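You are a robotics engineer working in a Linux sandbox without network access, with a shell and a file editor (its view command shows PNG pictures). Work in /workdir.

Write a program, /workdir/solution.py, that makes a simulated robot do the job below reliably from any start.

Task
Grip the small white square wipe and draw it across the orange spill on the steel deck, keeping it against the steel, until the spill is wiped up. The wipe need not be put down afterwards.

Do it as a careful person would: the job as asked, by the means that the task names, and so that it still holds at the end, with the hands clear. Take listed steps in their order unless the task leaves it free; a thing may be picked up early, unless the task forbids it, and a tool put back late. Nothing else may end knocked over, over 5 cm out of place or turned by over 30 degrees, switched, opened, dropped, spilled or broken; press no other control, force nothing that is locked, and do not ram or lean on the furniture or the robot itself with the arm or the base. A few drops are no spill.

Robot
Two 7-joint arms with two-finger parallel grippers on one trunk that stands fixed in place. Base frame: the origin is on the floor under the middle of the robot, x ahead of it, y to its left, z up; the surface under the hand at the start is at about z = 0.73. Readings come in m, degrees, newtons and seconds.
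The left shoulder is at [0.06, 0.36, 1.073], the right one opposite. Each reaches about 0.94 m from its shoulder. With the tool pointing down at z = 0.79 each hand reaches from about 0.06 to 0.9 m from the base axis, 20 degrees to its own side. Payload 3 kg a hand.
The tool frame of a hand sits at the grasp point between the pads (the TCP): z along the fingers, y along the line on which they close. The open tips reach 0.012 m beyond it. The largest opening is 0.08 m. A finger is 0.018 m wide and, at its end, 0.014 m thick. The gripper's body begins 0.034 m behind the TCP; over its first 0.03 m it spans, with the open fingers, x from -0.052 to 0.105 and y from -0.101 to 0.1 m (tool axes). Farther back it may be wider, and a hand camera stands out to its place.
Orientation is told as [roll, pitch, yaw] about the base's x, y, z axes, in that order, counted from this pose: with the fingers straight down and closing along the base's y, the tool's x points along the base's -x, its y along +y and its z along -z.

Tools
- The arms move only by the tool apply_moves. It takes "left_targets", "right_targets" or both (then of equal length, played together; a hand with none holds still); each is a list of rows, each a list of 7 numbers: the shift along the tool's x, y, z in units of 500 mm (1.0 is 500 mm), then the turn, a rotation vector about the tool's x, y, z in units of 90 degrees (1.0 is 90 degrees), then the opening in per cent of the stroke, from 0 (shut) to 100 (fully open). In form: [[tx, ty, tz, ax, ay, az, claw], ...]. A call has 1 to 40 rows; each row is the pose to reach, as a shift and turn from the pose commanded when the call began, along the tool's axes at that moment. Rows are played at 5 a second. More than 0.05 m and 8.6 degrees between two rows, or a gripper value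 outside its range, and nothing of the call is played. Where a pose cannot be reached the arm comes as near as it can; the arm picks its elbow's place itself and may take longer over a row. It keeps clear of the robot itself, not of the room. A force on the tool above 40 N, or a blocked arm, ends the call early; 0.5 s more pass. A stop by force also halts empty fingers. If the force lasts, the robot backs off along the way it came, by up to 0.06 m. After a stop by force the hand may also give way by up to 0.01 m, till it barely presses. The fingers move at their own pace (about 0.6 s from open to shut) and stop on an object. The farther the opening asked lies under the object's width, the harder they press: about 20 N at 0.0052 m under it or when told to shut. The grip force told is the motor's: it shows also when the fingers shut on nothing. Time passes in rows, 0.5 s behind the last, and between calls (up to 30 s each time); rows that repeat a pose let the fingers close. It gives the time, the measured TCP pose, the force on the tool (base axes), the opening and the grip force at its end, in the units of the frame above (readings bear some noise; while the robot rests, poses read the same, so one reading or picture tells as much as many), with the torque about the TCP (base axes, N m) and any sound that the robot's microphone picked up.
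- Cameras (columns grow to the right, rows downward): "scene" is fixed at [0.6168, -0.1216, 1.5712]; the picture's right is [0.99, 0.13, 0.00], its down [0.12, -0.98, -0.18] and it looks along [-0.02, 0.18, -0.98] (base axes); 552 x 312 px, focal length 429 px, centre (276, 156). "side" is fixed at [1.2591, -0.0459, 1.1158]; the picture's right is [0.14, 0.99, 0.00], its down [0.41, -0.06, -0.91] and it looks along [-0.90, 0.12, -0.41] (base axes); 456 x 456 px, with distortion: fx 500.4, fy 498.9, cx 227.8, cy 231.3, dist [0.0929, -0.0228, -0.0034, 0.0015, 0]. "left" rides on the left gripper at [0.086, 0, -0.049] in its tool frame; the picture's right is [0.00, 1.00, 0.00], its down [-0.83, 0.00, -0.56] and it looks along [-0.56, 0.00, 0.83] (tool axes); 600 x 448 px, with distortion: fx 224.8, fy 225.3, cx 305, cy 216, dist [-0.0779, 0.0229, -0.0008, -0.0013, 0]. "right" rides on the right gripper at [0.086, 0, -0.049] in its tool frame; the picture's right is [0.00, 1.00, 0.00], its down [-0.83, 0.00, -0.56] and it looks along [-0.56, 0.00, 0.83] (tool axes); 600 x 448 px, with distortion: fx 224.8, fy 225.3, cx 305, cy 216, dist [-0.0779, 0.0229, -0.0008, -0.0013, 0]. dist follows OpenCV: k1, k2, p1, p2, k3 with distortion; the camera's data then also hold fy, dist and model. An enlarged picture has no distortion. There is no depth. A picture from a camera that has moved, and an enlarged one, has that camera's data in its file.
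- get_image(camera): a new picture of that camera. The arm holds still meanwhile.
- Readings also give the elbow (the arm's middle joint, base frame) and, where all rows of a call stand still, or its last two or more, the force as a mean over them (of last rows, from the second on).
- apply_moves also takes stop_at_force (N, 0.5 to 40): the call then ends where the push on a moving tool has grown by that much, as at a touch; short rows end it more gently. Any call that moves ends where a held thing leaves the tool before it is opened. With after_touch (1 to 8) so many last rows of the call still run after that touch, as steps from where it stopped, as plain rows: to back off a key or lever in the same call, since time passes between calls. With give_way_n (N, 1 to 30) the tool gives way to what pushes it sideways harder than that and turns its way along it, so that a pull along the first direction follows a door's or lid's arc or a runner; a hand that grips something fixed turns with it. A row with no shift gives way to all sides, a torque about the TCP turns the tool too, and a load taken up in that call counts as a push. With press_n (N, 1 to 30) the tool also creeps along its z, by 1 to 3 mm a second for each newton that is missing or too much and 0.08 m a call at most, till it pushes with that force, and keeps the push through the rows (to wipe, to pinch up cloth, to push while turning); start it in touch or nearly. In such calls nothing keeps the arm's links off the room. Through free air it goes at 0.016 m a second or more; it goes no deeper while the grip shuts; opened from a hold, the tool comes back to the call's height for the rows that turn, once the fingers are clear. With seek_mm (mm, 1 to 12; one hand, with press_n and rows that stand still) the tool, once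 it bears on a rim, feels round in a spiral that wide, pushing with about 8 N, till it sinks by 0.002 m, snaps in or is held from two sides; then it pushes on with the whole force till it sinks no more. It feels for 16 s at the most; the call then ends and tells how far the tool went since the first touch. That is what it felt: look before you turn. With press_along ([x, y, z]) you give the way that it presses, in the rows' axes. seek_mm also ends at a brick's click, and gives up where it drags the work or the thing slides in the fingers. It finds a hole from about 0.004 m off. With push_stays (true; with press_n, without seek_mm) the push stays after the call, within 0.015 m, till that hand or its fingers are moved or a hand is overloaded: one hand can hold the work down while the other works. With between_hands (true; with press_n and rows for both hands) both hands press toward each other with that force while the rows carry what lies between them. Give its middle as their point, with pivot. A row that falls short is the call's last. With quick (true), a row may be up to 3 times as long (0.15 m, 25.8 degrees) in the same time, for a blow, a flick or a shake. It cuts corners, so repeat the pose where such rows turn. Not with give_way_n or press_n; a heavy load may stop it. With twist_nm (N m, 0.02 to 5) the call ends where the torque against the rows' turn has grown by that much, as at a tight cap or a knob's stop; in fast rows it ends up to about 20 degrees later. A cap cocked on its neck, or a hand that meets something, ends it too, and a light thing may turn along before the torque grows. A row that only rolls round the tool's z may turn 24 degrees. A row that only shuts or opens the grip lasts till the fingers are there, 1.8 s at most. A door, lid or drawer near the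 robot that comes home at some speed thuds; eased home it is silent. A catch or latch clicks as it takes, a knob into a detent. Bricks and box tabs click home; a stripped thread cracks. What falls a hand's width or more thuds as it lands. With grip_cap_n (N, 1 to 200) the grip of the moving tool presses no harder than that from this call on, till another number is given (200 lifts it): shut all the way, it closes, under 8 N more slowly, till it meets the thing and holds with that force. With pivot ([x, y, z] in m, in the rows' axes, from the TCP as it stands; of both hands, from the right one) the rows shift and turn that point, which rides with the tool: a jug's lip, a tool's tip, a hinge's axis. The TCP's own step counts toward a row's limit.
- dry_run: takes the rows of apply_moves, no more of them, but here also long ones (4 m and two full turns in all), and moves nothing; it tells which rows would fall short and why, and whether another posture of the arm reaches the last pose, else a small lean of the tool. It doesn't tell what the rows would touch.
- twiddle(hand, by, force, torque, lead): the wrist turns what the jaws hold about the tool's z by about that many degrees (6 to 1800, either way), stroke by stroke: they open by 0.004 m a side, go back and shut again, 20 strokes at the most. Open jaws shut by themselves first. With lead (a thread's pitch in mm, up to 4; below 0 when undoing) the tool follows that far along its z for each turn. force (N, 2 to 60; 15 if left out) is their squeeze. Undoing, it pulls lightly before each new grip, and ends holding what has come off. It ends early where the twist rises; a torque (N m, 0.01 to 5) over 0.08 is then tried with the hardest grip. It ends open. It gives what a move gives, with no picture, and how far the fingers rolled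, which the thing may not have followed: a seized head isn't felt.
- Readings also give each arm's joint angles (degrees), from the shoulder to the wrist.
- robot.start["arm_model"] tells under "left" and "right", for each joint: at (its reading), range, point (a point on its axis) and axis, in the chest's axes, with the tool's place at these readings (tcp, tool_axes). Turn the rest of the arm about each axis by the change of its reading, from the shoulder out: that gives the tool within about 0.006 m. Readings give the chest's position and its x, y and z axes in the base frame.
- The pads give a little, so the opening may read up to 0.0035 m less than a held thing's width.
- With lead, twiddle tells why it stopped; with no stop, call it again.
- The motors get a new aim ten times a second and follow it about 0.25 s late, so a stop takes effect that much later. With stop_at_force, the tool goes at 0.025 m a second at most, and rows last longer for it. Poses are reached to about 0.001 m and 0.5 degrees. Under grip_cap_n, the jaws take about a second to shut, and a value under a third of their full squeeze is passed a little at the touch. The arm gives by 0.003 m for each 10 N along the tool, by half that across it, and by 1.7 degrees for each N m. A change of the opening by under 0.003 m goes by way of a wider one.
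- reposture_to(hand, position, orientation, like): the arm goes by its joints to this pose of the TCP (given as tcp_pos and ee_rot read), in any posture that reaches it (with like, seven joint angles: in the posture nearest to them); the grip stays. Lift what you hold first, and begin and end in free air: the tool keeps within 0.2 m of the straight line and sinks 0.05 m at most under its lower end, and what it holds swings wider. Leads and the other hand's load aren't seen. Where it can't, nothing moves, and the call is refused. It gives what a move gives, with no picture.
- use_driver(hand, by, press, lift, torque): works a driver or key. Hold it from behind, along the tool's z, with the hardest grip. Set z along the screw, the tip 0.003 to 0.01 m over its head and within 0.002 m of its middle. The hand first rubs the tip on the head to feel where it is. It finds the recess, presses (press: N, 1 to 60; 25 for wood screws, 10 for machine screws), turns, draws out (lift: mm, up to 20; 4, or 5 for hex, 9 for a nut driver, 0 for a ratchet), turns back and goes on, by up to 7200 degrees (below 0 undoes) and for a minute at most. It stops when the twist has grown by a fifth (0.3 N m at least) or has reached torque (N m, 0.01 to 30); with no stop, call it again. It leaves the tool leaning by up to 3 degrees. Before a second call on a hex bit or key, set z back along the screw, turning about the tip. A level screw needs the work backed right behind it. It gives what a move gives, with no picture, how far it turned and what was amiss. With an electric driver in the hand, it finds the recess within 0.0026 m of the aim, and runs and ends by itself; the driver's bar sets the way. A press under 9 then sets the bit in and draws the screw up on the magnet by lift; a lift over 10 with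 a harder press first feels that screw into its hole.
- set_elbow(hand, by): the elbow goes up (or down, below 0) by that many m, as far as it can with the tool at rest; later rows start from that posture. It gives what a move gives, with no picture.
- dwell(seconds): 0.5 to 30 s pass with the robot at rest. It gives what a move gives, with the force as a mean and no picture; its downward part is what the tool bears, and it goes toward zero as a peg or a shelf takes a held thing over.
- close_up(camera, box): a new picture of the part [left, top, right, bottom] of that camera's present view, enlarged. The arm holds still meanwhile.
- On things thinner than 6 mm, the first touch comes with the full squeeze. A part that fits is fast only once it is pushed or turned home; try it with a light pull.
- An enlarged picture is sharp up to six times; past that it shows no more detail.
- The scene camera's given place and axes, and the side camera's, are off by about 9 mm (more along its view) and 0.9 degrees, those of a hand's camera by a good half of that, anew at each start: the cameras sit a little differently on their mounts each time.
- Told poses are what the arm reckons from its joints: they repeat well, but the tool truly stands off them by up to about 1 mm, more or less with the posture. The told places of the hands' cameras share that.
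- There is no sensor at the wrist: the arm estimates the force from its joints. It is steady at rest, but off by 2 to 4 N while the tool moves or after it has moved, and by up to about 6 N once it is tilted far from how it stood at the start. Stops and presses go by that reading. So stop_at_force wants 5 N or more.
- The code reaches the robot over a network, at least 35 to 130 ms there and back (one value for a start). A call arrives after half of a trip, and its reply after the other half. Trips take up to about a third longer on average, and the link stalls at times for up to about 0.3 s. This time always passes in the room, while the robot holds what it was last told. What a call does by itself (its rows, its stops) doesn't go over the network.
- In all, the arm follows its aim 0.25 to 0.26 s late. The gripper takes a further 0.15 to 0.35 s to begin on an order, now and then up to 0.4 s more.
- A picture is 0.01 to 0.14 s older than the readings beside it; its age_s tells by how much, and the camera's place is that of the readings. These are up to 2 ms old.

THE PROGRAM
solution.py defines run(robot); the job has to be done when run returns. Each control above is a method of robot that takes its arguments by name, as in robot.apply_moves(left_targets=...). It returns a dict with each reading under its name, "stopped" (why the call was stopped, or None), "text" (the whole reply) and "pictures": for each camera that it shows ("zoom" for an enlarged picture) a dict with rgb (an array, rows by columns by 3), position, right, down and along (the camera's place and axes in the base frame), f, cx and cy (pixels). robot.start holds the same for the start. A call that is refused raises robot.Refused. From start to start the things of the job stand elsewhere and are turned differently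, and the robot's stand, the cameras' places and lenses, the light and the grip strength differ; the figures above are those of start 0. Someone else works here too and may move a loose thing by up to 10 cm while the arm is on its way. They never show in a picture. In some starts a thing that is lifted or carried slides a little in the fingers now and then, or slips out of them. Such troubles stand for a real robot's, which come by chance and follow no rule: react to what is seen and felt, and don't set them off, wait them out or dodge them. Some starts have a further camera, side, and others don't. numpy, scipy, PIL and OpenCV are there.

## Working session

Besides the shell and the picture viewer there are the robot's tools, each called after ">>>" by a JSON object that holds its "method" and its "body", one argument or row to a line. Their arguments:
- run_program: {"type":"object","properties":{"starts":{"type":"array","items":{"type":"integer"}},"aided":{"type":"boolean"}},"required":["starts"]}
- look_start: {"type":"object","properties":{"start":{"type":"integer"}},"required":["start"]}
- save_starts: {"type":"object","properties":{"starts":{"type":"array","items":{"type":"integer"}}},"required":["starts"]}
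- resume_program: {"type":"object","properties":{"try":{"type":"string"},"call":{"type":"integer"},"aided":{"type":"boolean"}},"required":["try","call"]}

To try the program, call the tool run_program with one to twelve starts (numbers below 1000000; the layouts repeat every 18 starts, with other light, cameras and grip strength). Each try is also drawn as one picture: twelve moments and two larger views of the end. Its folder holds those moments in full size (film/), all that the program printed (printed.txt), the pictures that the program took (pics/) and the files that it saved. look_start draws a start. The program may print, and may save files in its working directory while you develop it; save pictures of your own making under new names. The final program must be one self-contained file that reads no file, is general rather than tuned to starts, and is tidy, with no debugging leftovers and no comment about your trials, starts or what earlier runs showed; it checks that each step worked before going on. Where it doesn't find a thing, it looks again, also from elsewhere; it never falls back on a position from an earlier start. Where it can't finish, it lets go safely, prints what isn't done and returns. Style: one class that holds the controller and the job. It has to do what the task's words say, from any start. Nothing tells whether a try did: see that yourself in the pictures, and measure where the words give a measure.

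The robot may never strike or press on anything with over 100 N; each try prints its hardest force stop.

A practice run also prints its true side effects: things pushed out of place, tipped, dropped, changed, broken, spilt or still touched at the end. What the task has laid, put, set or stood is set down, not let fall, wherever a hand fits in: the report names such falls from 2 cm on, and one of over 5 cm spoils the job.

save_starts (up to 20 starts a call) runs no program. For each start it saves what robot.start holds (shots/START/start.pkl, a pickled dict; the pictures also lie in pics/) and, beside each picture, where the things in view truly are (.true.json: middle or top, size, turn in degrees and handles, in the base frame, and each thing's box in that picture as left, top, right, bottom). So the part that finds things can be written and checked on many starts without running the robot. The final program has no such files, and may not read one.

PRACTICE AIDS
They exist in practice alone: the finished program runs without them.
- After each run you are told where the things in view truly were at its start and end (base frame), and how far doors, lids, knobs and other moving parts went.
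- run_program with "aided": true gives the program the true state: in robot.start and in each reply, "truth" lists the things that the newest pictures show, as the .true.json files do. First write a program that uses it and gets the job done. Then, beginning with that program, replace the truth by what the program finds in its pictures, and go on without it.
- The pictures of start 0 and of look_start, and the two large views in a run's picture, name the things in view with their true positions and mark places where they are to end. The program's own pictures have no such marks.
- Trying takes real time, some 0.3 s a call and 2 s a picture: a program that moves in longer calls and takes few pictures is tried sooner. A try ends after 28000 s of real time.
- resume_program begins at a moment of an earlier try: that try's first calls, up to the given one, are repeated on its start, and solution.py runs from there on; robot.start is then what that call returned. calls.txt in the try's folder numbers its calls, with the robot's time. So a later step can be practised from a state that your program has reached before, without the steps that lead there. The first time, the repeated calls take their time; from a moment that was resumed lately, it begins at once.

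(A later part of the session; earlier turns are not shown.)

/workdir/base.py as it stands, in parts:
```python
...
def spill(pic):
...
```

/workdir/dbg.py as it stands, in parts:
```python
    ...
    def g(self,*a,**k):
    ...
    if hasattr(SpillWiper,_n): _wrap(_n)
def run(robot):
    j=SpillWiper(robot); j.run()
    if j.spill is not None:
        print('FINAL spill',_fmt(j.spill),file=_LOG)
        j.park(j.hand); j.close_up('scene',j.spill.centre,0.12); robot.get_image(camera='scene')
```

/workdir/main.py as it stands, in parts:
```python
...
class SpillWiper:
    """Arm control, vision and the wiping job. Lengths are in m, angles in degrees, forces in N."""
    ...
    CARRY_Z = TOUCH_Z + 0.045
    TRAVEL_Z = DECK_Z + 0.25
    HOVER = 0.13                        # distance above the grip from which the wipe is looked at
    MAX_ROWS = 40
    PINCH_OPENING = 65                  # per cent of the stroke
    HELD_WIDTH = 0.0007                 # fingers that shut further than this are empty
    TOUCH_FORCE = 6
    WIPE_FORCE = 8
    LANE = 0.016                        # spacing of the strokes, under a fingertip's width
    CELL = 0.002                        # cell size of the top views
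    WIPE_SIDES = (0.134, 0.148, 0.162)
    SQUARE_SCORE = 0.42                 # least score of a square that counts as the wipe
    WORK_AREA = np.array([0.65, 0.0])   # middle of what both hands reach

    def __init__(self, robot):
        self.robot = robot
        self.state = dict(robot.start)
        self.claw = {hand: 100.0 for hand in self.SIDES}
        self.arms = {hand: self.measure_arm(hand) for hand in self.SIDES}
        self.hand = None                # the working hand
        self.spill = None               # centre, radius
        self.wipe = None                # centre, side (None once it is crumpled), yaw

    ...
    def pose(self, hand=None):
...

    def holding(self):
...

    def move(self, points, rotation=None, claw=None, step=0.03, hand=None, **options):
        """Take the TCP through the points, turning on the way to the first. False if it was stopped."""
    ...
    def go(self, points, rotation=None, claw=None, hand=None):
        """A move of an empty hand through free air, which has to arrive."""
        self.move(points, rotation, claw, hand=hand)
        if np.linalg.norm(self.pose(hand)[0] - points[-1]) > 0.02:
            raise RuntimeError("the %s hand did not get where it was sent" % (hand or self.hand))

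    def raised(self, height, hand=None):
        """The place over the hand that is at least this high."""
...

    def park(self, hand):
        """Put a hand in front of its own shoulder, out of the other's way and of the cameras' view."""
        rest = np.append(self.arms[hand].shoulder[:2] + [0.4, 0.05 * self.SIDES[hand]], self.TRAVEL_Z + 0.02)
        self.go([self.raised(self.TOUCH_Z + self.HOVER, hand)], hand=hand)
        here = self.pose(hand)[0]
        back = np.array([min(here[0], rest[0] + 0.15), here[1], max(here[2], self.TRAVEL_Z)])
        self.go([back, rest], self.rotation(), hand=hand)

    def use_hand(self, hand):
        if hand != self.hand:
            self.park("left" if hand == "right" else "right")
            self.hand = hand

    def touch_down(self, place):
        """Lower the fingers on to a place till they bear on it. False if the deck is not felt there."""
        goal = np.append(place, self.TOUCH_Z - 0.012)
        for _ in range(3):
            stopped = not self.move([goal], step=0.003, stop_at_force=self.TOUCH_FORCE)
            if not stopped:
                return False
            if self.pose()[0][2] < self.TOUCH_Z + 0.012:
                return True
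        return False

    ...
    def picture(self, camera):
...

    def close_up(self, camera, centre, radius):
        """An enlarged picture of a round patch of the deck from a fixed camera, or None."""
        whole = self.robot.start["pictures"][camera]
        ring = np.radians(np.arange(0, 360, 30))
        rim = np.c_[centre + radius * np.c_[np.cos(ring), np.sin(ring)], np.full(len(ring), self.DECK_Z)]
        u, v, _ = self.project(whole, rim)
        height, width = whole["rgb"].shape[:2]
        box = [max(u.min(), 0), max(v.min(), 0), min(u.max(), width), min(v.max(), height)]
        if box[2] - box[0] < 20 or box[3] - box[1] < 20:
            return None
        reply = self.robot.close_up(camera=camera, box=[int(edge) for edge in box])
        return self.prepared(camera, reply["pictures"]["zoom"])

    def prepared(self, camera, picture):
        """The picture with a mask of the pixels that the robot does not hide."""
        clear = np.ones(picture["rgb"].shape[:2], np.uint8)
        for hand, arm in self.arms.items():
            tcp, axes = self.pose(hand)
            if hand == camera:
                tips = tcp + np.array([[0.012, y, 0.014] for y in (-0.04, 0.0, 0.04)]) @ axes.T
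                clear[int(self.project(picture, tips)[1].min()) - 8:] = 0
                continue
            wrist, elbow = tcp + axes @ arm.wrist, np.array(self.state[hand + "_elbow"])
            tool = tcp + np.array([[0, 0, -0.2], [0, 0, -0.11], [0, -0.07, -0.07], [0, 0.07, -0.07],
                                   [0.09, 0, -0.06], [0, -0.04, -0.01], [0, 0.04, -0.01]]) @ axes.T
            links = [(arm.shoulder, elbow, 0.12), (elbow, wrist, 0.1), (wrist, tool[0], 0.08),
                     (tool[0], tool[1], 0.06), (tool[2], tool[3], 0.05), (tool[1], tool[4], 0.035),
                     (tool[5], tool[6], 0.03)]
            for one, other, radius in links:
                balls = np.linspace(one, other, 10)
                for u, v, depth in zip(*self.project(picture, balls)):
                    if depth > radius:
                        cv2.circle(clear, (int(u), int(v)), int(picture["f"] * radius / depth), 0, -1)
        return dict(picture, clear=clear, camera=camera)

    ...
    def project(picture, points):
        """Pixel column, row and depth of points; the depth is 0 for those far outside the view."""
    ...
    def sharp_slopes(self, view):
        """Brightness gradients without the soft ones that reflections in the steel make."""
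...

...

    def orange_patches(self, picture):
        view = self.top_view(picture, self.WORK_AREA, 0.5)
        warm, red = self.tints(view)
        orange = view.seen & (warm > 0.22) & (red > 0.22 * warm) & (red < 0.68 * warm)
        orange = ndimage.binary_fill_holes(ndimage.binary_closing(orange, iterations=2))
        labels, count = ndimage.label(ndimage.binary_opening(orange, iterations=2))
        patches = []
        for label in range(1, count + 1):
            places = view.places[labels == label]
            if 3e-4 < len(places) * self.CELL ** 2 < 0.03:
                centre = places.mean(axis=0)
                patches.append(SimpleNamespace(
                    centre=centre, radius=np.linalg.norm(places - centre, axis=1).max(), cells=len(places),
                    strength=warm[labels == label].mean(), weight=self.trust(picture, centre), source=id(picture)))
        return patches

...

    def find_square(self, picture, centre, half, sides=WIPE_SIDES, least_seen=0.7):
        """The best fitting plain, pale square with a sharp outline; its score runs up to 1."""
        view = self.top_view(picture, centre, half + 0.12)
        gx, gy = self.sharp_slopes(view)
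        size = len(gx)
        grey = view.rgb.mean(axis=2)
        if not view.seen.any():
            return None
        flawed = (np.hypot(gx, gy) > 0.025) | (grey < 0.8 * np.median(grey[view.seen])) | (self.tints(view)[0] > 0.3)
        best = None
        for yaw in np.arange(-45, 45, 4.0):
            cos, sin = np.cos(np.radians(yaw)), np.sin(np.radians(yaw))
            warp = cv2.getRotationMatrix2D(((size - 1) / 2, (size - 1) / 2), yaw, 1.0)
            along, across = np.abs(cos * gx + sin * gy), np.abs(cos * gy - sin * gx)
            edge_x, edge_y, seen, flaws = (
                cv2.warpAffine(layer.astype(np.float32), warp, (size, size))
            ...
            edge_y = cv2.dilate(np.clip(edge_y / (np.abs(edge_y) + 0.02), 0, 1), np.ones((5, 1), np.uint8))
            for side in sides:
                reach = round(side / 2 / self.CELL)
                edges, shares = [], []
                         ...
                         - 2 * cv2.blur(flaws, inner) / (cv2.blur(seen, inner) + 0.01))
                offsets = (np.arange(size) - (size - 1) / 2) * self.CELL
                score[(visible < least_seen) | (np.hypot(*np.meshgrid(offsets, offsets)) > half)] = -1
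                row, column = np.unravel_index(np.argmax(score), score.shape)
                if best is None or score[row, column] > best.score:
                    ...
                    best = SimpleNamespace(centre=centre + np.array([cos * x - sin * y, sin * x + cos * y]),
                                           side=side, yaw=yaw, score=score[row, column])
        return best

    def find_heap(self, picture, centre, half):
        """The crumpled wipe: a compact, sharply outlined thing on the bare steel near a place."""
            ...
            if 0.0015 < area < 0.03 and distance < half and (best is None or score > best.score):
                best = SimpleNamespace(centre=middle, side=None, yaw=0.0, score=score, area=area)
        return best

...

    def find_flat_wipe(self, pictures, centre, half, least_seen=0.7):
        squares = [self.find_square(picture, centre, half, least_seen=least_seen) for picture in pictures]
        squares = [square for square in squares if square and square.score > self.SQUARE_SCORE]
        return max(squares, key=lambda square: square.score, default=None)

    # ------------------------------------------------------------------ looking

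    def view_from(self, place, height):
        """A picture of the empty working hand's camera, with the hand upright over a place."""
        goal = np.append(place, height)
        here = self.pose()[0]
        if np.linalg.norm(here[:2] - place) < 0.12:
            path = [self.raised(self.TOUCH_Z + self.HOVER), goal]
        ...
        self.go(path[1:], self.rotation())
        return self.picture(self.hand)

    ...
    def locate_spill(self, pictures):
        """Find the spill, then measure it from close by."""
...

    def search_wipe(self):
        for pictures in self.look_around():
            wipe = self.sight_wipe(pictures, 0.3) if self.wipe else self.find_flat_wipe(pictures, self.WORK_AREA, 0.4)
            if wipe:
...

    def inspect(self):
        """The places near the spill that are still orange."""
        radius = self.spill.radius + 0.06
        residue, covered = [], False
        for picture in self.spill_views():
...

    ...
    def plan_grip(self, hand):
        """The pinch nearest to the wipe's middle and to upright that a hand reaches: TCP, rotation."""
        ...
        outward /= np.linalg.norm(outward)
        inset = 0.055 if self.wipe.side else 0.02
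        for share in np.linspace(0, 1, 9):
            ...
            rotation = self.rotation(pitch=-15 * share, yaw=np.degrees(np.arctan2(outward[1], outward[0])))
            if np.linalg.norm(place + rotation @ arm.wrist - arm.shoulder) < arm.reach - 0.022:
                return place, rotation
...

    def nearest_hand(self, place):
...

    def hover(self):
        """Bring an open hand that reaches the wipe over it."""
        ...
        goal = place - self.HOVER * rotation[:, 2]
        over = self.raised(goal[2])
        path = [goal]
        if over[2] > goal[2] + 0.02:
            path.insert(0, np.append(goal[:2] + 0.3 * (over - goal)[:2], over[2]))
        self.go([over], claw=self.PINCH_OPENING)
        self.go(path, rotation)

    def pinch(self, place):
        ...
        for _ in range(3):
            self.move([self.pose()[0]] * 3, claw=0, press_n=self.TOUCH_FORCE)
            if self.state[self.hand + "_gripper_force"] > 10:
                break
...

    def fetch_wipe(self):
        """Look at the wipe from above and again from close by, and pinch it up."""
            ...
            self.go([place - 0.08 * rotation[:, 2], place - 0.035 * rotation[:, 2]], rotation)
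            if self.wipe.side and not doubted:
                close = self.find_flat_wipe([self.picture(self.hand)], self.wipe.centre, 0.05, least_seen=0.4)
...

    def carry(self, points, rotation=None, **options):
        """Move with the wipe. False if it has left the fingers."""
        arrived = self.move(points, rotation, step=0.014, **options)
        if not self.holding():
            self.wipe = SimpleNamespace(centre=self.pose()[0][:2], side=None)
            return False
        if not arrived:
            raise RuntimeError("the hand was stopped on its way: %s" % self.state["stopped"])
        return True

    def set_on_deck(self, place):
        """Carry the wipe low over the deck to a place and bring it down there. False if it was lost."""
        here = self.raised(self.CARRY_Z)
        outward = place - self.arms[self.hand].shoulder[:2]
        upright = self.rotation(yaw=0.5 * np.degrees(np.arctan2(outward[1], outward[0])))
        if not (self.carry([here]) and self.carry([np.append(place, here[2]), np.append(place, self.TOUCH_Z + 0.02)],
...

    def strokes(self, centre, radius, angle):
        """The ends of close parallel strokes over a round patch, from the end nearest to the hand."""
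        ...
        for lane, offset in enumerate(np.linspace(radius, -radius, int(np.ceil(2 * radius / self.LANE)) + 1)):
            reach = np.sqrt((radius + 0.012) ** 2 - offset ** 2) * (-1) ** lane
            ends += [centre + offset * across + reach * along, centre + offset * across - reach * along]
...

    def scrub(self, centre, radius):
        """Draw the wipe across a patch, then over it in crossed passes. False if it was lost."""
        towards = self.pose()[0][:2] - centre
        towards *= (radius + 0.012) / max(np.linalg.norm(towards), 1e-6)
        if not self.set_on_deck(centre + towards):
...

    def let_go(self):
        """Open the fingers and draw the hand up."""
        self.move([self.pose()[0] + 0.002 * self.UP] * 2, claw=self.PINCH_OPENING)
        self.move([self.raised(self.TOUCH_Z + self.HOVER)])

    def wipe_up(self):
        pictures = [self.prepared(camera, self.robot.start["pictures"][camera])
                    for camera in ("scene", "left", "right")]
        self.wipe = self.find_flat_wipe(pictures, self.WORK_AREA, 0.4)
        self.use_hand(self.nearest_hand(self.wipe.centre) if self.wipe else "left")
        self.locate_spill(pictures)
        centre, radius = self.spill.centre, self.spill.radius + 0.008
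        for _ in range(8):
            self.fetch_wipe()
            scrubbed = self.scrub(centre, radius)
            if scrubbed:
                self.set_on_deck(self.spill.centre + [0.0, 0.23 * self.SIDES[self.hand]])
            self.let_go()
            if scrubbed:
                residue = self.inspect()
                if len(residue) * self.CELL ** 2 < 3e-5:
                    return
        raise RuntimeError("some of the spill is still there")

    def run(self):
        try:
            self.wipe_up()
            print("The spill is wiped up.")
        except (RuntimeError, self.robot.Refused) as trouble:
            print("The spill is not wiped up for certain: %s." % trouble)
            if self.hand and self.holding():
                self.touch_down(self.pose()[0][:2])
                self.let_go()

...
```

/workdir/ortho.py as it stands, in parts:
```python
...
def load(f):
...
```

```bash
cd /workdir && python3 - <<'E'
import json,glob,numpy as np
for s in range(18):
    T={}
    for f in sorted(glob.glob(f'shots/{s}/pics/*.true.json')):
        d=json.load(open(f))
        items=d if isinstance(d,list) else d.get('things',d)
        if s==0 and not T: print(json.dumps(d)[:1500])
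        try:
            for t in items: T[t['name']]=t
        except Exception as e: print(e); break
    w=[t for n,t in T.items() if 'wipe' in n][0]
    c=np.array(w.get('middle',w.get('top')))[:2]
    print(s,c.round(3),[(n,(np.array(t.get('middle',t.get('top')))[:2]-c-[-.217,-.075]).round(2).tolist(),t.get('turn')) for n,t in T.items() if 'wipe' not in n])
E
```

```text
{"time_s": 0.0, "things": [{"name": "lint-free wipe", "centre": [0.825, 0.037, 0.731], "corners": [[0.899, 0.108, 0.731], [0.752, 0.116, 0.731], [0.748, -0.032, 0.732], [0.895, -0.039, 0.731]], "top_z": 0.732, "own_corners": [[0.752, 0.116, 0.731], [0.748, -0.032, 0.732], [0.895, -0.039, 0.731], [0.899, 0.108, 0.731]], "lies_open": 1.0, "box": [131, 235, 219, 289]}, {"name": "pipette comb", "centre": [0.8, 0.29, 0.815], "size": [0.202, 0.043, 0.161], "yaw": -90.0, "tilt": 5, "foot_top_z": [0.733, 0.897], "handles": [[0.812, 0.29, 0.874]], "box": [234, 254, 359, 345]}, {"name": "hex key", "centre": [0.734, -0.15, 0.732], "size": [0.095, 0.036, 0.005], "yaw": -70.0, "tilt": 0, "foot_top_z": [0.73, 0.735], "handles": [[0.717, -0.146, 0.732]], "box": [46, 215, 82, 243]}, {"name": "glass tube", "centre": [0.8, -0.286, 0.788], "size": [0.023, 0.023, 0.092], "yaw": -90.0, "tilt": 3, "foot_top_z": [0.741, 0.835], "box": [-16, 269, 2, 285]}, {"name": "glass tube", "centre": [0.8, -0.358, 0.788], "size": [0.023, 0.023, 0.092], "yaw": -90.0, "tilt": 3, "foot_top_z": [0.741, 0.835]}, {"name": "glass tube", "centre": [0.953, -0.176, 1.01], "size": [0.023, 0.023, 0.092], "yaw": -90.0, "tilt": 3, "foot_top_z": [0.963, 1.057]}, {"name": "glass tube", "centre": [0.953, -0.148, 1.01], "size": [0.023, 0.023, 0.092], "yaw": -90.0, "tilt": 3, "foot_top_z": [0.963, 1.057]}, {"name": "blue tube stand", "centre": [0.8, -0.36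, 0.755], "size": [0.19, 0.06, 0.05], "yaw": -90.0, "tilt": 0, "foot_top_z":Traceback (most recent call last):
  File "<stdin>", line 12, in <module>
IndexError: too many indices for array: array is 0-dimensional, but 1 were indexed
```

View /workdir/runs/008_start7071/film.png

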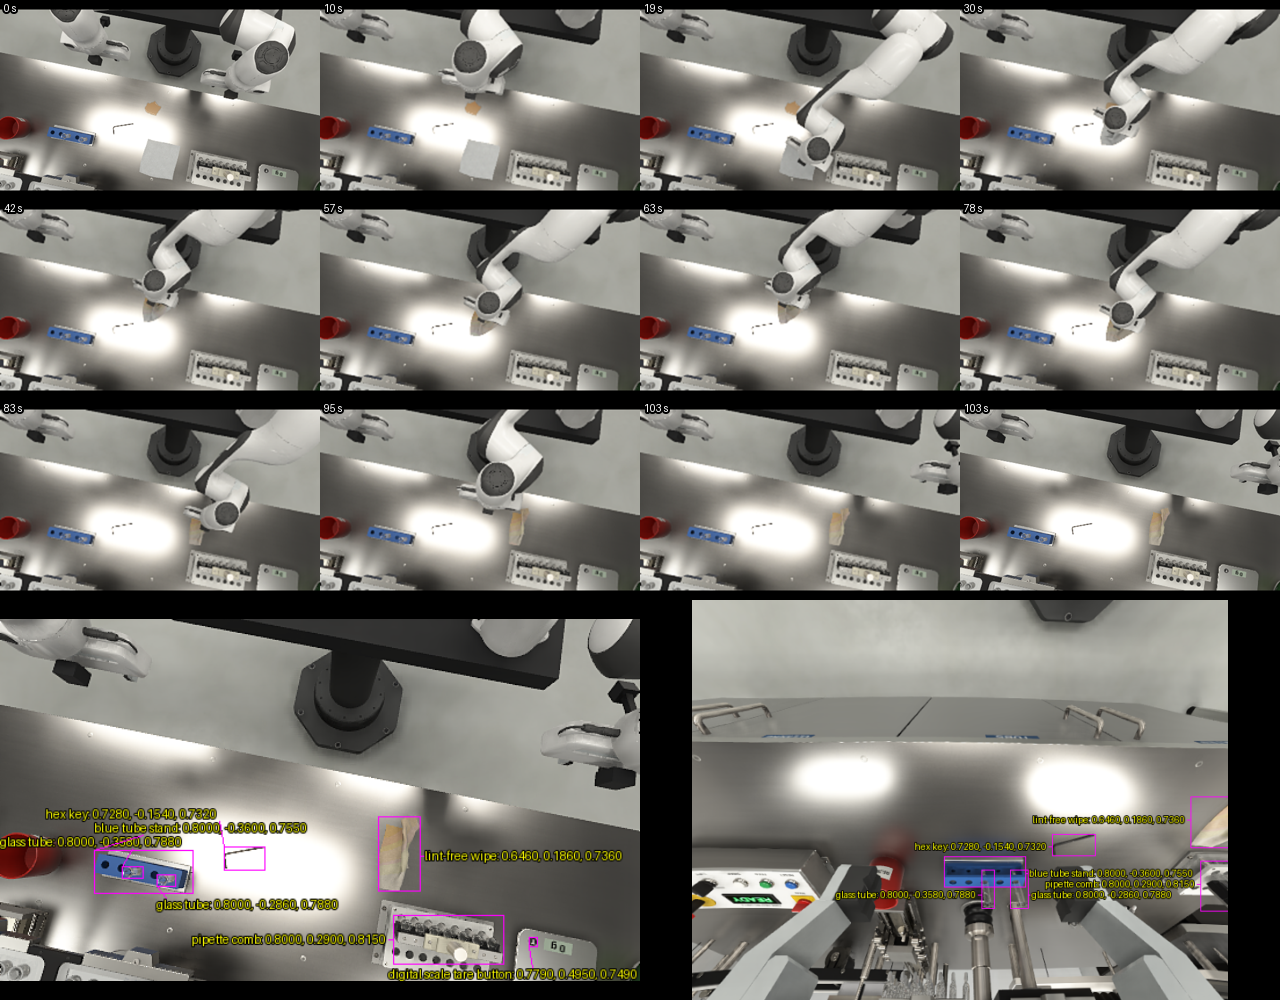

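```bash
cd /workdir && python3 - <<'E'
import json,glob,numpy as np
for s in range(18):
    T={}
    for f in sorted(glob.glob(f'shots/{s}/pics/*.true.json')):
        for t in json.load(open(f))['things']: T[t['name']]=t
    c=np.array(T['lint-free wipe']['centre'])[:2]
    sp=c+[-.217,-.075]
    print(s,c.round(3),[(n[:9],(np.array(t['centre'])[:2]-sp).round(2).tolist(),t.get('yaw')) for n,t in T.items() if 'centre' in t and 'wipe' not in n and 'glass' not in n and np.linalg.norm(np.array(t['centre'])[:2]-sp)<0.45])
E
```

```text
0 [0.825 0.037] [('pipette c', [0.19, 0.33], -90.0), ('hex key', [0.13, -0.11], -70.0), ('blue tube', [0.19, -0.32], -90.0)]
1 [0.775 0.037] [('pipette c', [0.19, 0.33], -90.0), ('hex key', [0.22, -0.11], -70.0), ('blue tube', [0.19, -0.32], -90.0)]
2 [ 0.825 -0.013] [('pipette c', [0.19, 0.33], -90.0), ('hex key', [0.22, -0.11], -70.0), ('blue tube', [0.19, -0.32], -90.0)]
3 [0.825 0.037] [('pipette c', [0.19, 0.33], -90.0), ('blue tube', [0.19, -0.32], -90.0), ('hex key', [0.25, -0.11], -70.0)]
4 [0.825 0.037] [('pipette c', [0.19, 0.33], -90.0), ('blue tube', [0.19, -0.32], -90.0)]
5 [0.725 0.087] [('blue tube', [0.19, -0.32], -90.0), ('hex key', [0.13, -0.11], -70.0), ('pipette c', [0.19, 0.33], -90.0)]
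6 [0.725 0.037] [('pipette c', [0.19, 0.33], -90.0), ('blue tube', [0.19, -0.32], -90.0), ('hex key', [0.26, -0.11], -70.0)]
7 [ 0.775 -0.013] [('pipette c', [0.19, 0.33], -90.0), ('blue tube', [0.19, -0.32], -90.0), ('hex key', [0.22, -0.11], -70.0)]
8 [0.775 0.087] [('blue tube', [0.19, -0.32], -90.0), ('hex key', [0.15, -0.11], -70.0), ('pipette c', [0.19, 0.33], -90.0)]
9 [0.825 0.087] [('blue tube', [0.19, -0.32], -90.0), ('pipette c', [0.19, 0.33], -90.0), ('hex key', [0.3, -0.11], -70.0)]
10 [0.775 0.037] [('pipette c', [0.19, 0.33], -90.0), ('blue tube', [0.19, -0.32], -90.0), ('hex key', [0.29, -0.11], -70.0)]
11 [0.775 0.087] [('pipette c', [0.19, 0.33], -90.0), ('blue tube', [0.19, -0.32], -90.0), ('hex key', [0.35, -0.11], -70.0)]
12 [0.725 0.037] [('pipette c', [0.19, 0.33], -90.0), ('blue tube', [0.19, -0.32], -90.0), ('hex key', [0.26, -0.11], -70.0)]
13 [0.775 0.087] [('pipette c', [0.19, 0.33], -90.0), ('hex key', [0.13, -0.11], -70.0), ('blue tube', [0.19, -0.32], -90.0)]
14 [0.775 0.037] [('pipette c', [0.19, 0.33], -90.0), ('blue tube', [0.19, -0.32], -90.0), ('hex key', [0.35, -0.11], -70.0)]
15 [0.825 0.037] [('pipette c', [0.19, 0.33], -90.0), ('hex key', [0.12, -0.11], -70.0), ('blue tube', [0.19, -0.32], -90.0)]
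16 [0.775 0.037] [('pipette c', [0.19, 0.33], -90.0), ('blue tube', [0.19, -0.32], -90.0)]
17 [0.725 0.037] [('pipette c', [0.19, 0.33], -90.0), ('blue tube', [0.19, -0.32], -90.0)]
```

```bash
cd /workdir && python3 - <<'E'
import pickle,numpy as np
from types import SimpleNamespace as NS
from main import SpillWiper
j=SpillWiper(NS(start=pickle.load(open('shots/0/start.pkl','rb'))))
print(j.arms['left'])
for y in (-0.11,-0.05,-0.013,0,0.037,0.087,0.14):
    row=[]
    for side in (0.148,None):
      for h in ('left','right'):
        x=0.5
        while True:
            j.wipe=NS(centre=np.array([x+0.005,y]),side=side)
            if j.plan_grip(h) is None: break
            x+=0.005
        row.append(round(x,3))
    print(y,row)
E
grep -h -A4 "^touch_down" runs/00[78]_*/log.txt | grep press_n | grep -v "w 0.05" | awk '{print $(NF-2),$(NF-1)}' | sort | uniq -c | sort -k2 | head -60; for d in runs/00[78]_*; do awk '/^touch_down/{c++} c==1&&/press_n/{printf "%s/%s  ", $(NF-2),$(NF-1)} /^pinch/{print ""; exit}' $d/log.txt; done
```

```text
namespace(shoulder=array([0.060272, 0.360088, 1.073   ]), reach=np.float64(0.719312026326284), wrist=array([ 0.08754265,  0.0094976 , -0.20702438]))
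-0.11 [0.795, 0.89, 0.75, 0.855]
-0.05 [0.83, 0.87, 0.79, 0.83]
-0.013 [0.85, 0.855, 0.81, 0.815]
0 [0.855, 0.85, 0.815, 0.81]
0.037 [0.87, 0.83, 0.83, 0.79]
0.087 [0.89, 0.805, 0.85, 0.76]
0.14 [0.905, 0.77, 0.865, 0.725]
      1 0.002 29.7
      1 0.002 30.2
      1 0.002 30.3
      1 0.0021 30.8
      1 0.0021 31.1
      1 0.0021 31.2
      1 0.0021 31.3
      1 0.0021 39.6
      1 0.0021 39.7
      1 0.0021 39.8
      1 0.0021 40.3
      1 0.0022 24.8
      1 0.0022 25.0
      1 0.0022 25.1
      1 0.0022 25.4
      1 0.0022 29.7
      2 0.0022 30.0
      2 0.0022 30.1
      1 0.0022 30.3
      2 0.0022 30.5
      1 0.0022 34.6
      1 0.0022 34.7
      1 0.0022 35.0
      1 0.0022 35.4
      1 0.0022 36.6
      1 0.0022 36.7
      1 0.0022 36.8
      1 0.0022 37.3
      1 0.0022 39.5
      1 0.0022 39.6
      1 0.0022 39.8
      1 0.0022 39.9
      2 0.0022 42.5
      1 0.0022 43.2
      1 0.0022 43.6
      1 0.0023 20.7
      1 0.0023 21.2
      1 0.0023 21.7
      1 0.0023 21.8
      1 0.0023 23.2
      1 0.0023 23.3
      1 0.0023 23.4
      1 0.0023 23.7
      1 0.0023 26.7
      1 0.0023 26.9
      1 0.0023 27.2
      1 0.0023 27.3
      1 0.0023 31.4
      2 0.0023 31.5
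      1 0.0023 32.0
      1 0.0024 24.0
      3 0.0024 24.1
      1 0.0024 29.8
      1 0.0025 8.0
      1 0.0025 8.1
      2 0.0025 8.2
      2 0.0025 8.6
0.0521/0.0  0.0023/23.3  
0.052/0.0  0.0023/27.2  
0.052/0.1  0.0022/24.8  
0.0519/0.1  0.0023/31.5  
0.0521/0.0  0.0023/21.2  
0.0522/0.1  0.0021/39.6  
0.052/0.1  0.0024/24.1  
0.0518/0.1  0.0022/42.5  
0.052/0.1  0.0021/31.1  
0.052/0.0  0.0022/36.8  
0.052/0.0  0.0022/30.0  
0.052/0.1  0.0022/34.6  
0.052/0.0  0.0022/39.8  
0.052/0.1  0.0024/29.8  
0.052/0.1  0.0022/30.5  
0.052/0.1  0.0025/8.6  0.0025/8.2  0.0025/8.0  
```

```bash
cd /workdir && python3 - <<'E'
s=open('main.py').read()
def rep(a,b):
    global s
    assert s.count(a)==1,(s.count(a),a)
    s=s.replace(a,b)
def cut(a,b,new=''):
    global s
    i=s.index(a); k=s.index(b,i)
    s=s[:i]+new+s[k:]
cut('    def close_up(','    def prepared(')
rep('''    LANE = 0.016                        # spacing of the strokes, under a fingertip's width
''','''    LANE = 0.016                        # spacing of the strokes, under a fingertip's width
    OVERRUN = 0.012                     # how far the strokes go past the patch
    ASIDE = 0.23                        # distance from the spill at which the used wipe is laid down
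''')
rep('''    WORK_AREA =''','''    RESIDUE_AREA = 3e-5                 # least tinted area that counts as left over, in square metres
    WORK_AREA =''')
rep("self.wipe = None                # centre, side (None once it is crumpled), yaw","self.wipe = None                # centre, flat")
rep('''        self.move(points, rotation, claw, hand=hand)
        if np.linalg.norm(self.pose(hand)[0] - points[-1]) > 0.02:
''','''        self.move(points, rotation, claw, hand=hand)
        if np.linalg.norm(self.pose(hand)[0] - points[-1]) > 0.02:
''')
rep('''    def park(self, hand):''','''    def rise(self, height, hand=None):
        if self.pose(hand)[0][2] < height - 0.005:
            self.go([self.raised(height, hand)], hand=hand)

    def park(self, hand):''')
rep("self.go([self.raised(self.TOUCH_Z + self.HOVER, hand)], hand=hand)","self.rise(self.TOUCH_Z + self.HOVER, hand)")
rep('''    def use_hand(self, hand):
''','''    def use_hand(self, hand):
        """Make a hand the working one and clear the other away."""
''')
rep('''    def orange_patches(self, picture):
''','''    def orange_patches(self, picture):
        """The orange patches of a picture, placed as if they lay on the deck."""
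''')
rep('''    def find_square(self, picture, centre, half, sides=WIPE_SIDES, least_seen=0.7):''','''    def find_square(self, picture, centre, half, least_seen):''')
rep('''        gx, gy = self.sharp_slopes(view)
        size = len(gx)
        grey = view.rgb.mean(axis=2)
        if not view.seen.any():
            return None
''','''        if not view.seen.any():
            return None
        gx, gy = self.sharp_slopes(view)
        size = len(gx)
        offsets = (np.arange(size) - (size - 1) / 2) * self.CELL
        too_far = np.hypot(*np.meshgrid(offsets, offsets)) > half
        grey = view.rgb.mean(axis=2)
''')
rep('''            cos, sin = np.cos(np.radians(yaw)), np.sin(np.radians(yaw))
''','''            # Turn the view so that a square of this yaw has its edges along the rows and columns.
            cos, sin = np.cos(np.radians(yaw)), np.sin(np.radians(yaw))
''')
rep('''            for side in sides:
''','''            for side in self.WIPE_SIDES:
                # Score each middle by its four edges, by the weakest of them and by the flaws inside.
''')
rep('''                offsets = (np.arange(size) - (size - 1) / 2) * self.CELL
                score[(visible < least_seen) | (np.hypot(*np.meshgrid(offsets, offsets)) > half)] = -1
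''','''                score[(visible < least_seen) | too_far] = -1
''')
rep("side=side, yaw=yaw, score=score[row, column])","flat=True, score=score[row, column])")
rep("SimpleNamespace(centre=middle, side=None, yaw=0.0, score=score, area=area)","SimpleNamespace(centre=middle, flat=False, score=score)")
cut('    def find_flat_wipe(','    # ------------------------------------------------------------------ looking')
rep('''    def find_heap(''','''    def find_flat_wipe(self, pictures, centre, half, least_seen=0.7):
        """The outspread wipe within a distance of a place, from the picture that shows it best."""
        squares = [self.find_square(picture, centre, half, least_seen) for picture in pictures]
        squares = [square for square in squares if square and square.score > self.SQUARE_SCORE]
        return max(squares, key=lambda square: square.score, default=None)

    def find_heap(''')
cut('''        goal = np.append(place, height)
        here = self.pose()[0]
        if np.linalg.norm(here[:2] - place) < 0.12:''','''        return self.picture(self.hand)''','''        self.rise(height)
        self.go([np.append(place, self.raised(height)[2]), np.append(place, height)], self.rotation())
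''')
rep('''    def search_wipe(self):
''','''    def search_wipe(self):
        """Look for the wipe from one viewpoint after another."""
''')
rep("radius = self.spill.radius + 0.06\n","radius = self.spill.radius + 0.05\n")
cut('''        inset = 0.055 if''','''            if np.linalg.norm(place + rotation @ arm.wrist''','''        yaw = np.degrees(np.arctan2(outward[1], outward[0]))
        for inset, lean in np.linspace((0.0, 0.0), (0.066, 18.0), 11):
            place = np.append(self.wipe.centre - inset * outward, self.TOUCH_Z)
            rotation = self.rotation(pitch=-lean, yaw=yaw)
''')
rep('''        over = self.raised(goal[2])
        path = [goal]
        if over[2] > goal[2] + 0.02:
            path.insert(0, np.append(goal[:2] + 0.3 * (over - goal)[:2], over[2]))
        self.go([over], claw=self.PINCH_OPENING)
        self.go(path, rotation)
''','''        self.rise(goal[2])
        here = self.pose()[0]
        descent = np.append(goal[:2] + 0.3 * (here - goal)[:2], here[2])
        self.go([descent, goal], rotation, self.PINCH_OPENING)
''')
rep('''        for _ in range(3):
            self.move([self.pose()[0]] * 3, claw=0, press_n=self.TOUCH_FORCE)
            if self.state[self.hand + "_gripper_force"] > 10:
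                break
''','''        self.move([self.pose()[0]] * 3, claw=0, press_n=self.TOUCH_FORCE)
''')
rep("if self.wipe.side and not doubted:","if self.wipe.flat and not doubted:")
cut('    def carry(','    def strokes(','''    def carry(self, points, rotation=None, **options):
        """Move with the wipe. False if it has left the fingers or the hand was stopped."""
        arrived = self.move(points, rotation, step=0.014, **options)
        self.wipe = SimpleNamespace(centre=self.pose()[0][:2], flat=False)
        return arrived and self.holding()

    def set_on_deck(self, place):
        """Carry the wipe low over the deck to a place and bring it down there. False if that failed."""
        outward = place - self.arms[self.hand].shoulder[:2]
        upright = self.rotation(yaw=0.5 * np.degrees(np.arctan2(outward[1], outward[0])))
        path = [np.append(place, self.CARRY_Z), np.append(place, self.TOUCH_Z + 0.02)]
        return (self.carry([self.raised(self.CARRY_Z)]) and self.carry(path, upright)
                and self.touch_down(place) and self.holding())

''')
rep("(radius + 0.012) ** 2","(radius + self.OVERRUN) ** 2")
rep("towards *= (radius + 0.012)","towards *= (radius + self.OVERRUN)")
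rep('''        """Open the fingers and draw the hand up."""
''','''        """Lay down what is still held, open the fingers and draw the hand up."""
        if self.holding() and self.pose()[0][2] > self.TOUCH_Z + 0.012:
            self.touch_down(self.pose()[0][:2])
''')
cut('    def wipe_up(','def run(robot)','''    def wipe_up(self):
        """Wipe, lay the wipe aside and look at the steel, as often as it takes."""
        pictures = [self.prepared(camera, self.robot.start["pictures"][camera])
                    for camera in ("scene", "left", "right")]
        self.wipe = self.find_flat_wipe(pictures, self.WORK_AREA, 0.4)
        self.use_hand(self.nearest_hand(self.wipe.centre) if self.wipe else "left")
        self.locate_spill(pictures)
        for _ in range(8):
            self.fetch_wipe()
            scrubbed = self.scrub(self.spill.centre, self.spill.radius + 0.004)
            if scrubbed:
                self.set_on_deck(self.spill.centre + [0.0, self.ASIDE * self.SIDES[self.hand]])
            self.let_go()
            if scrubbed and len(self.inspect()) * self.CELL ** 2 < self.RESIDUE_AREA:
                return
        raise RuntimeError("the steel was not seen to be clean")

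    def run(self):
        try:
            self.wipe_up()
            print("The spill is wiped up.")
        except (RuntimeError, self.robot.Refused) as trouble:
            print("Not done, the spill may still be there: %s." % trouble)
            if self.hand:
                self.let_go()


''')
open('main.py','w').write(s)

d=open('dbg.py').read()
d=d.replace("def run(robot):",'''def _close_up(self, camera, centre, radius):
    whole = self.robot.start["pictures"][camera]
    ring = np.radians(np.arange(0, 360, 30))
    rim = np.c_[centre + radius * np.c_[np.cos(ring), np.sin(ring)], np.full(len(ring), self.DECK_Z)]
    u, v, _ = self.project(whole, rim)
    height, width = whole["rgb"].shape[:2]
    box = [max(u.min(), 0), max(v.min(), 0), min(u.max(), width), min(v.max(), height)]
    self.robot.close_up(camera=camera, box=[int(edge) for edge in box])
SpillWiper.close_up=_close_up
def run(robot):''')
open('dbg.py','w').write(d)
E
sed -n '/------ looking/,$p' main.py; python3 -m pyflakes main.py 2>&1 | head; awk 'length>120' main.py
```

```text
    # ------------------------------------------------------------------ looking

    def view_from(self, place, height):
        """A picture of the empty working hand's camera, with the hand upright over a place."""
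        self.rise(height)
        self.go([np.append(place, self.raised(height)[2]), np.append(place, height)], self.rotation())
        return self.picture(self.hand)

    def look_around(self):
        """Fresh pictures of the work area, from one viewpoint after another."""
        side = self.SIDES[self.hand]
        for offset in ((-0.05, 0.05), (-0.13, -0.03), (-0.01, -0.03), (-0.1, 0.2)):
            place = self.WORK_AREA + [offset[0], side * offset[1]]
            yield [self.view_from(place, self.TRAVEL_Z + 0.02), self.picture("scene")]

    def spill_views(self):
        """Close pictures of the spill's place, between which the lamps' glare shifts."""
        for offset in ((-0.06, 0.0), (-0.02, 0.06), (-0.02, -0.06), (-0.1, 0.0)):
            yield self.view_from(self.spill.centre + offset, self.DECK_Z + 0.22)

    def locate_spill(self, pictures):
        """Find the spill, then measure it from close by."""
        self.spill = self.find_spill(pictures)
        if self.spill is None:
            for fresh in self.look_around():
                pictures = pictures + fresh
                self.spill = self.find_spill(pictures)
                if self.spill:
                    break
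            else:
                raise RuntimeError("no orange spill was found")
        for picture in self.spill_views():
            patches = [patch for patch in self.orange_patches(picture)
                       if np.linalg.norm(patch.centre - self.spill.centre) < 0.05]
            if patches and self.find_residue(picture, self.spill.radius + 0.025)[1].mean() > 0.8:
                self.spill = max(patches, key=lambda patch: patch.cells)
                return

    def sight_wipe(self, pictures, half):
        """The wipe within a distance of where it was last known, flat or crumpled, or None."""
        wipe = self.find_flat_wipe(pictures, self.wipe.centre, half)
        if wipe is None:
            wipe = self.find_heap(pictures[0], self.wipe.centre, min(half, 0.16))
        return wipe

    def search_wipe(self):
        """Look for the wipe from one viewpoint after another."""
        for pictures in self.look_around():
            wipe = self.sight_wipe(pictures, 0.3) if self.wipe else self.find_flat_wipe(pictures, self.WORK_AREA, 0.4)
            if wipe:
                return wipe
        raise RuntimeError("the wipe was not found")

    def inspect(self):
        """The places near the spill that are still orange."""
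        radius = self.spill.radius + 0.05
        residue, covered = [], False
        for picture in self.spill_views():
            places, usable = self.find_residue(picture, radius)
            residue.append(places)
            covered = covered | usable
            if covered.mean() > 0.97:
                break
        if covered.mean() < 0.8:
            raise RuntimeError("the wiped place could not be seen well enough to check it")
        return np.vstack(residue)

    # ------------------------------------------------------------------ the job

    def plan_grip(self, hand):
        """The pinch nearest to the wipe's middle and to upright that a hand reaches: TCP, rotation."""
        arm = self.arms[hand]
        outward = self.wipe.centre - arm.shoulder[:2]
        outward /= np.linalg.norm(outward)
        yaw = np.degrees(np.arctan2(outward[1], outward[0]))
        for inset, lean in np.linspace((0.0, 0.0), (0.066, 18.0), 11):
            place = np.append(self.wipe.centre - inset * outward, self.TOUCH_Z)
            rotation = self.rotation(pitch=-lean, yaw=yaw)
            if np.linalg.norm(place + rotation @ arm.wrist - arm.shoulder) < arm.reach - 0.022:
                return place, rotation
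        return None

    def nearest_hand(self, place):
        return min(self.SIDES, key=lambda hand: np.linalg.norm(self.arms[hand].shoulder[:2] - place))

    def hover(self):
        """Bring an open hand that reaches the wipe over it."""
        if self.plan_grip(self.hand) is None:
            self.use_hand(self.nearest_hand(self.wipe.centre))
            if self.plan_grip(self.hand) is None:
                raise RuntimeError("the wipe lies out of reach")
        place, rotation = self.plan_grip(self.hand)
        goal = place - self.HOVER * rotation[:, 2]
        self.rise(goal[2])
        here = self.pose()[0]
        descent = np.append(goal[:2] + 0.3 * (here - goal)[:2], here[2])
        self.go([descent, goal], rotation, self.PINCH_OPENING)

    def pinch(self, place):
        """Press the open fingers on the cloth, shut them and lift a little. True if it is held."""
        if not self.touch_down(place[:2]):
            return False
        self.move([self.pose()[0]] * 3, press_n=self.TOUCH_FORCE)
        self.move([self.pose()[0]] * 3, claw=0, press_n=self.TOUCH_FORCE)
        return self.carry([self.raised(self.CARRY_Z)])

    def fetch_wipe(self):
        """Look at the wipe from above and again from close by, and pinch it up."""
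        doubted = False
        for _ in range(10):
            if self.wipe is None:
                self.wipe = self.search_wipe()
            self.hover()
            aimed = self.wipe.centre
            self.wipe = self.sight_wipe([self.picture(self.hand)], 0.15) or self.search_wipe()
            grip = self.plan_grip(self.hand)
            if grip is None or np.linalg.norm(self.wipe.centre - aimed) > 0.035:
                doubted = False
                continue
            place, rotation = grip
            self.go([place - 0.08 * rotation[:, 2], place - 0.035 * rotation[:, 2]], rotation)
            if self.wipe.flat and not doubted:
                close = self.find_flat_wipe([self.picture(self.hand)], self.wipe.centre, 0.05, least_seen=0.4)
                if close is None or np.linalg.norm(close.centre - self.wipe.centre) > 0.02:
                    doubted = True
                    continue
            if self.pinch(place):
                return
            self.let_go()
        raise RuntimeError("the wipe could not be gripped")

    def carry(self, points, rotation=None, **options):
        """Move with the wipe. False if it has left the fingers or the hand was stopped."""
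        arrived = self.move(points, rotation, step=0.014, **options)
        self.wipe = SimpleNamespace(centre=self.pose()[0][:2], flat=False)
        return arrived and self.holding()

    def set_on_deck(self, place):
        """Carry the wipe low over the deck to a place and bring it down there. False if that failed."""
        outward = place - self.arms[self.hand].shoulder[:2]
        upright = self.rotation(yaw=0.5 * np.degrees(np.arctan2(outward[1], outward[0])))
        path = [np.append(place, self.CARRY_Z), np.append(place, self.TOUCH_Z + 0.02)]
        return (self.carry([self.raised(self.CARRY_Z)]) and self.carry(path, upright)
                and self.touch_down(place) and self.holding())

    def strokes(self, centre, radius, angle):
        """The ends of close parallel strokes over a round patch, from the end nearest to the hand."""
        along = np.array([np.cos(np.radians(angle)), np.sin(np.radians(angle))])
        across = np.array([-along[1], along[0]])
        towards = self.pose()[0][:2] - centre
        along, across = along * np.copysign(1, towards @ along), across * np.copysign(1, towards @ across)
        ends = []
        for lane, offset in enumerate(np.linspace(radius, -radius, int(np.ceil(2 * radius / self.LANE)) + 1)):
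            reach = np.sqrt((radius + self.OVERRUN) ** 2 - offset ** 2) * (-1) ** lane
            ends += [centre + offset * across + reach * along, centre + offset * across - reach * along]
        return ends

    def scrub(self, centre, radius):
        """Draw the wipe across a patch, then over it in crossed passes. False if it was lost."""
        towards = self.pose()[0][:2] - centre
        towards *= (radius + self.OVERRUN) / max(np.linalg.norm(towards), 1e-6)
        if not self.set_on_deck(centre + towards):
            return False
        for angle in (None, 0, 90, 0):
            ends = [centre - towards] if angle is None else self.strokes(centre, radius, angle)
            height = self.pose()[0][2]
            if not self.carry([np.append(end, height) for end in ends], press_n=self.WIPE_FORCE):
                return False
        return True

    def let_go(self):
        """Lay down what is still held, open the fingers and draw the hand up."""
        if self.holding() and self.pose()[0][2] > self.TOUCH_Z + 0.012:
            self.touch_down(self.pose()[0][:2])
        self.move([self.pose()[0] + 0.002 * self.UP] * 2, claw=self.PINCH_OPENING)
        self.move([self.raised(self.TOUCH_Z + self.HOVER)])

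    def wipe_up(self):
        """Wipe, lay the wipe aside and look at the steel, as often as it takes."""
        pictures = [self.prepared(camera, self.robot.start["pictures"][camera])
                    for camera in ("scene", "left", "right")]
        self.wipe = self.find_flat_wipe(pictures, self.WORK_AREA, 0.4)
        self.use_hand(self.nearest_hand(self.wipe.centre) if self.wipe else "left")
        self.locate_spill(pictures)
        for _ in range(8):
            self.fetch_wipe()
            scrubbed = self.scrub(self.spill.centre, self.spill.radius + 0.004)
            if scrubbed:
                self.set_on_deck(self.spill.centre + [0.0, self.ASIDE * self.SIDES[self.hand]])
            self.let_go()
            if scrubbed and len(self.inspect()) * self.CELL ** 2 < self.RESIDUE_AREA:
                return
        raise RuntimeError("the steel was not seen to be clean")

    def run(self):
        try:
            self.wipe_up()
            print("The spill is wiped up.")
        except (RuntimeError, self.robot.Refused) as trouble:
            print("Not done, the spill may still be there: %s." % trouble)
            if self.hand:
                self.let_go()


def run(robot):
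    SpillWiper(robot).run()
python3.13: No module named pyflakes
```

```bash
cd /workdir && cat > mkfault.py <<'E'
import pickle,sys,numpy as np
plan=eval(sys.argv[1])
sig={}
for s,f in plan.items():
    st=pickle.load(open(f'shots/{s}/start.pkl','rb'))
    sig[(tuple(round(float(v),3) for v in list(st['left_tcp_pos'])+list(st['right_tcp_pos'])),round(float(st['pictures']['scene']['position'][0]),3))]=f
assert len(sig)==len(plan)
code=open('main.py').read()+open('dbg.py').read()+f'''
_SIG={sig!r}
_run0=run
def run(robot):
    st=robot.start
    key=np.array(list(st['left_tcp_pos'])+list(st['right_tcp_pos'])+[st['pictures']['scene']['position'][0]])
    fault=min(_SIG.items(),key=lambda kv:np.abs(np.array(list(kv[0][0])+[kv[0][1]])-key).sum())[1]
    print('FAULT',fault); print('FAULT',fault,file=_LOG)
    C=SpillWiper; n={{'carry':0,'inspect':0,'ffw':0,'fs':0,'pinch':0,'nh':0}}
    def drag(self,d):
        c=self.wipe.centre.copy(); back=self.pose()
        self.hover(); place,rot=self.plan_grip(self.hand)
        self.go([place-0.035*rot[:,2]],rot); self.touch_down(place[:2])
        p=self.pose()[0]; self.move([p]*3,press_n=8)
        self.move([p+[d[0],d[1],0]],step=0.008,press_n=8)
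        self.move([self.pose()[0]+[0,0,0.004]]*2); self.move([self.raised(0.874)])
        self.move([np.append(back[0][:2],max(back[0][2],0.874)),back[0]],back[1])
    if fault[0]=='drop':
        f=C.carry
        def carry(self,points,rotation=None,**o):
            n['carry']+=1
            if n['carry']==fault[1]:
                here=self.pose()[0]
                self.move([here+fault[2]*(points[0]-here)],rotation,step=0.014,**o)
                self.move([self.pose()[0]]*2,claw=20); self.move([self.raised(0.82)]); self.move([self.pose()[0]]*3,claw=0)
                print('DROPPED',file=_LOG)
                return f(self,[self.pose()[0]])
            return f(self,points,rotation,**o)
        C.carry=carry
    if fault[0]=='again':
        f=C.inspect
        def inspect(self):
            n['inspect']+=1; r=f(self)
            return np.zeros((50,2)) if n['inspect']==1 else r
        C.inspect=inspect
    if fault[0]=='blind':
        f=C.find_flat_wipe; g=C.find_spill
        def ffw(self,*a,**k):
            n['ffw']+=1
            return None if n['ffw']<=fault[1] else f(self,*a,**k)
        def fs(self,p):
            n['fs']+=1
            return None if n['fs']<=fault[1] else g(self,p[3:])
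        C.find_flat_wipe=ffw; C.find_spill=fs
    if fault[0]=='hand':
        f=C.nearest_hand
        def nh(self,p):
            n['nh']+=1
            return fault[1] if n['nh']==1 else f(self,p)
        C.nearest_hand=nh
    if fault[0]=='drag':
        f=C.locate_spill
        def ls(self,p): f(self,p); drag(self,fault[1]); print('DRAGGED',file=_LOG)
        C.locate_spill=ls
    if fault[0]=='latedrag':
        f=C.pinch
        def pinch(self,p):
            n['pinch']+=1
            if n['pinch']==1: drag(self,fault[1]); print('DRAGGED',file=_LOG)
            return f(self,p)
        C.pinch=pinch
    _run0(robot)
'''
open('solution.py','w').write(code)
E
python3 mkfault.py "{2:('drop',1,1.0),0:('drop',1,1.0),5:('drop',3,0.5),13:('drop',4,0.1),15:('drop',5,0.9),7:('again',),6:('blind',2),20:('hand','left'),12:('drag',(0.07,-0.07)),17:('latedrag',(-0.09,-0.04))}" && python3 -c "import ast;ast.parse(open('solution.py').read())"
```

```text
(no output)
```

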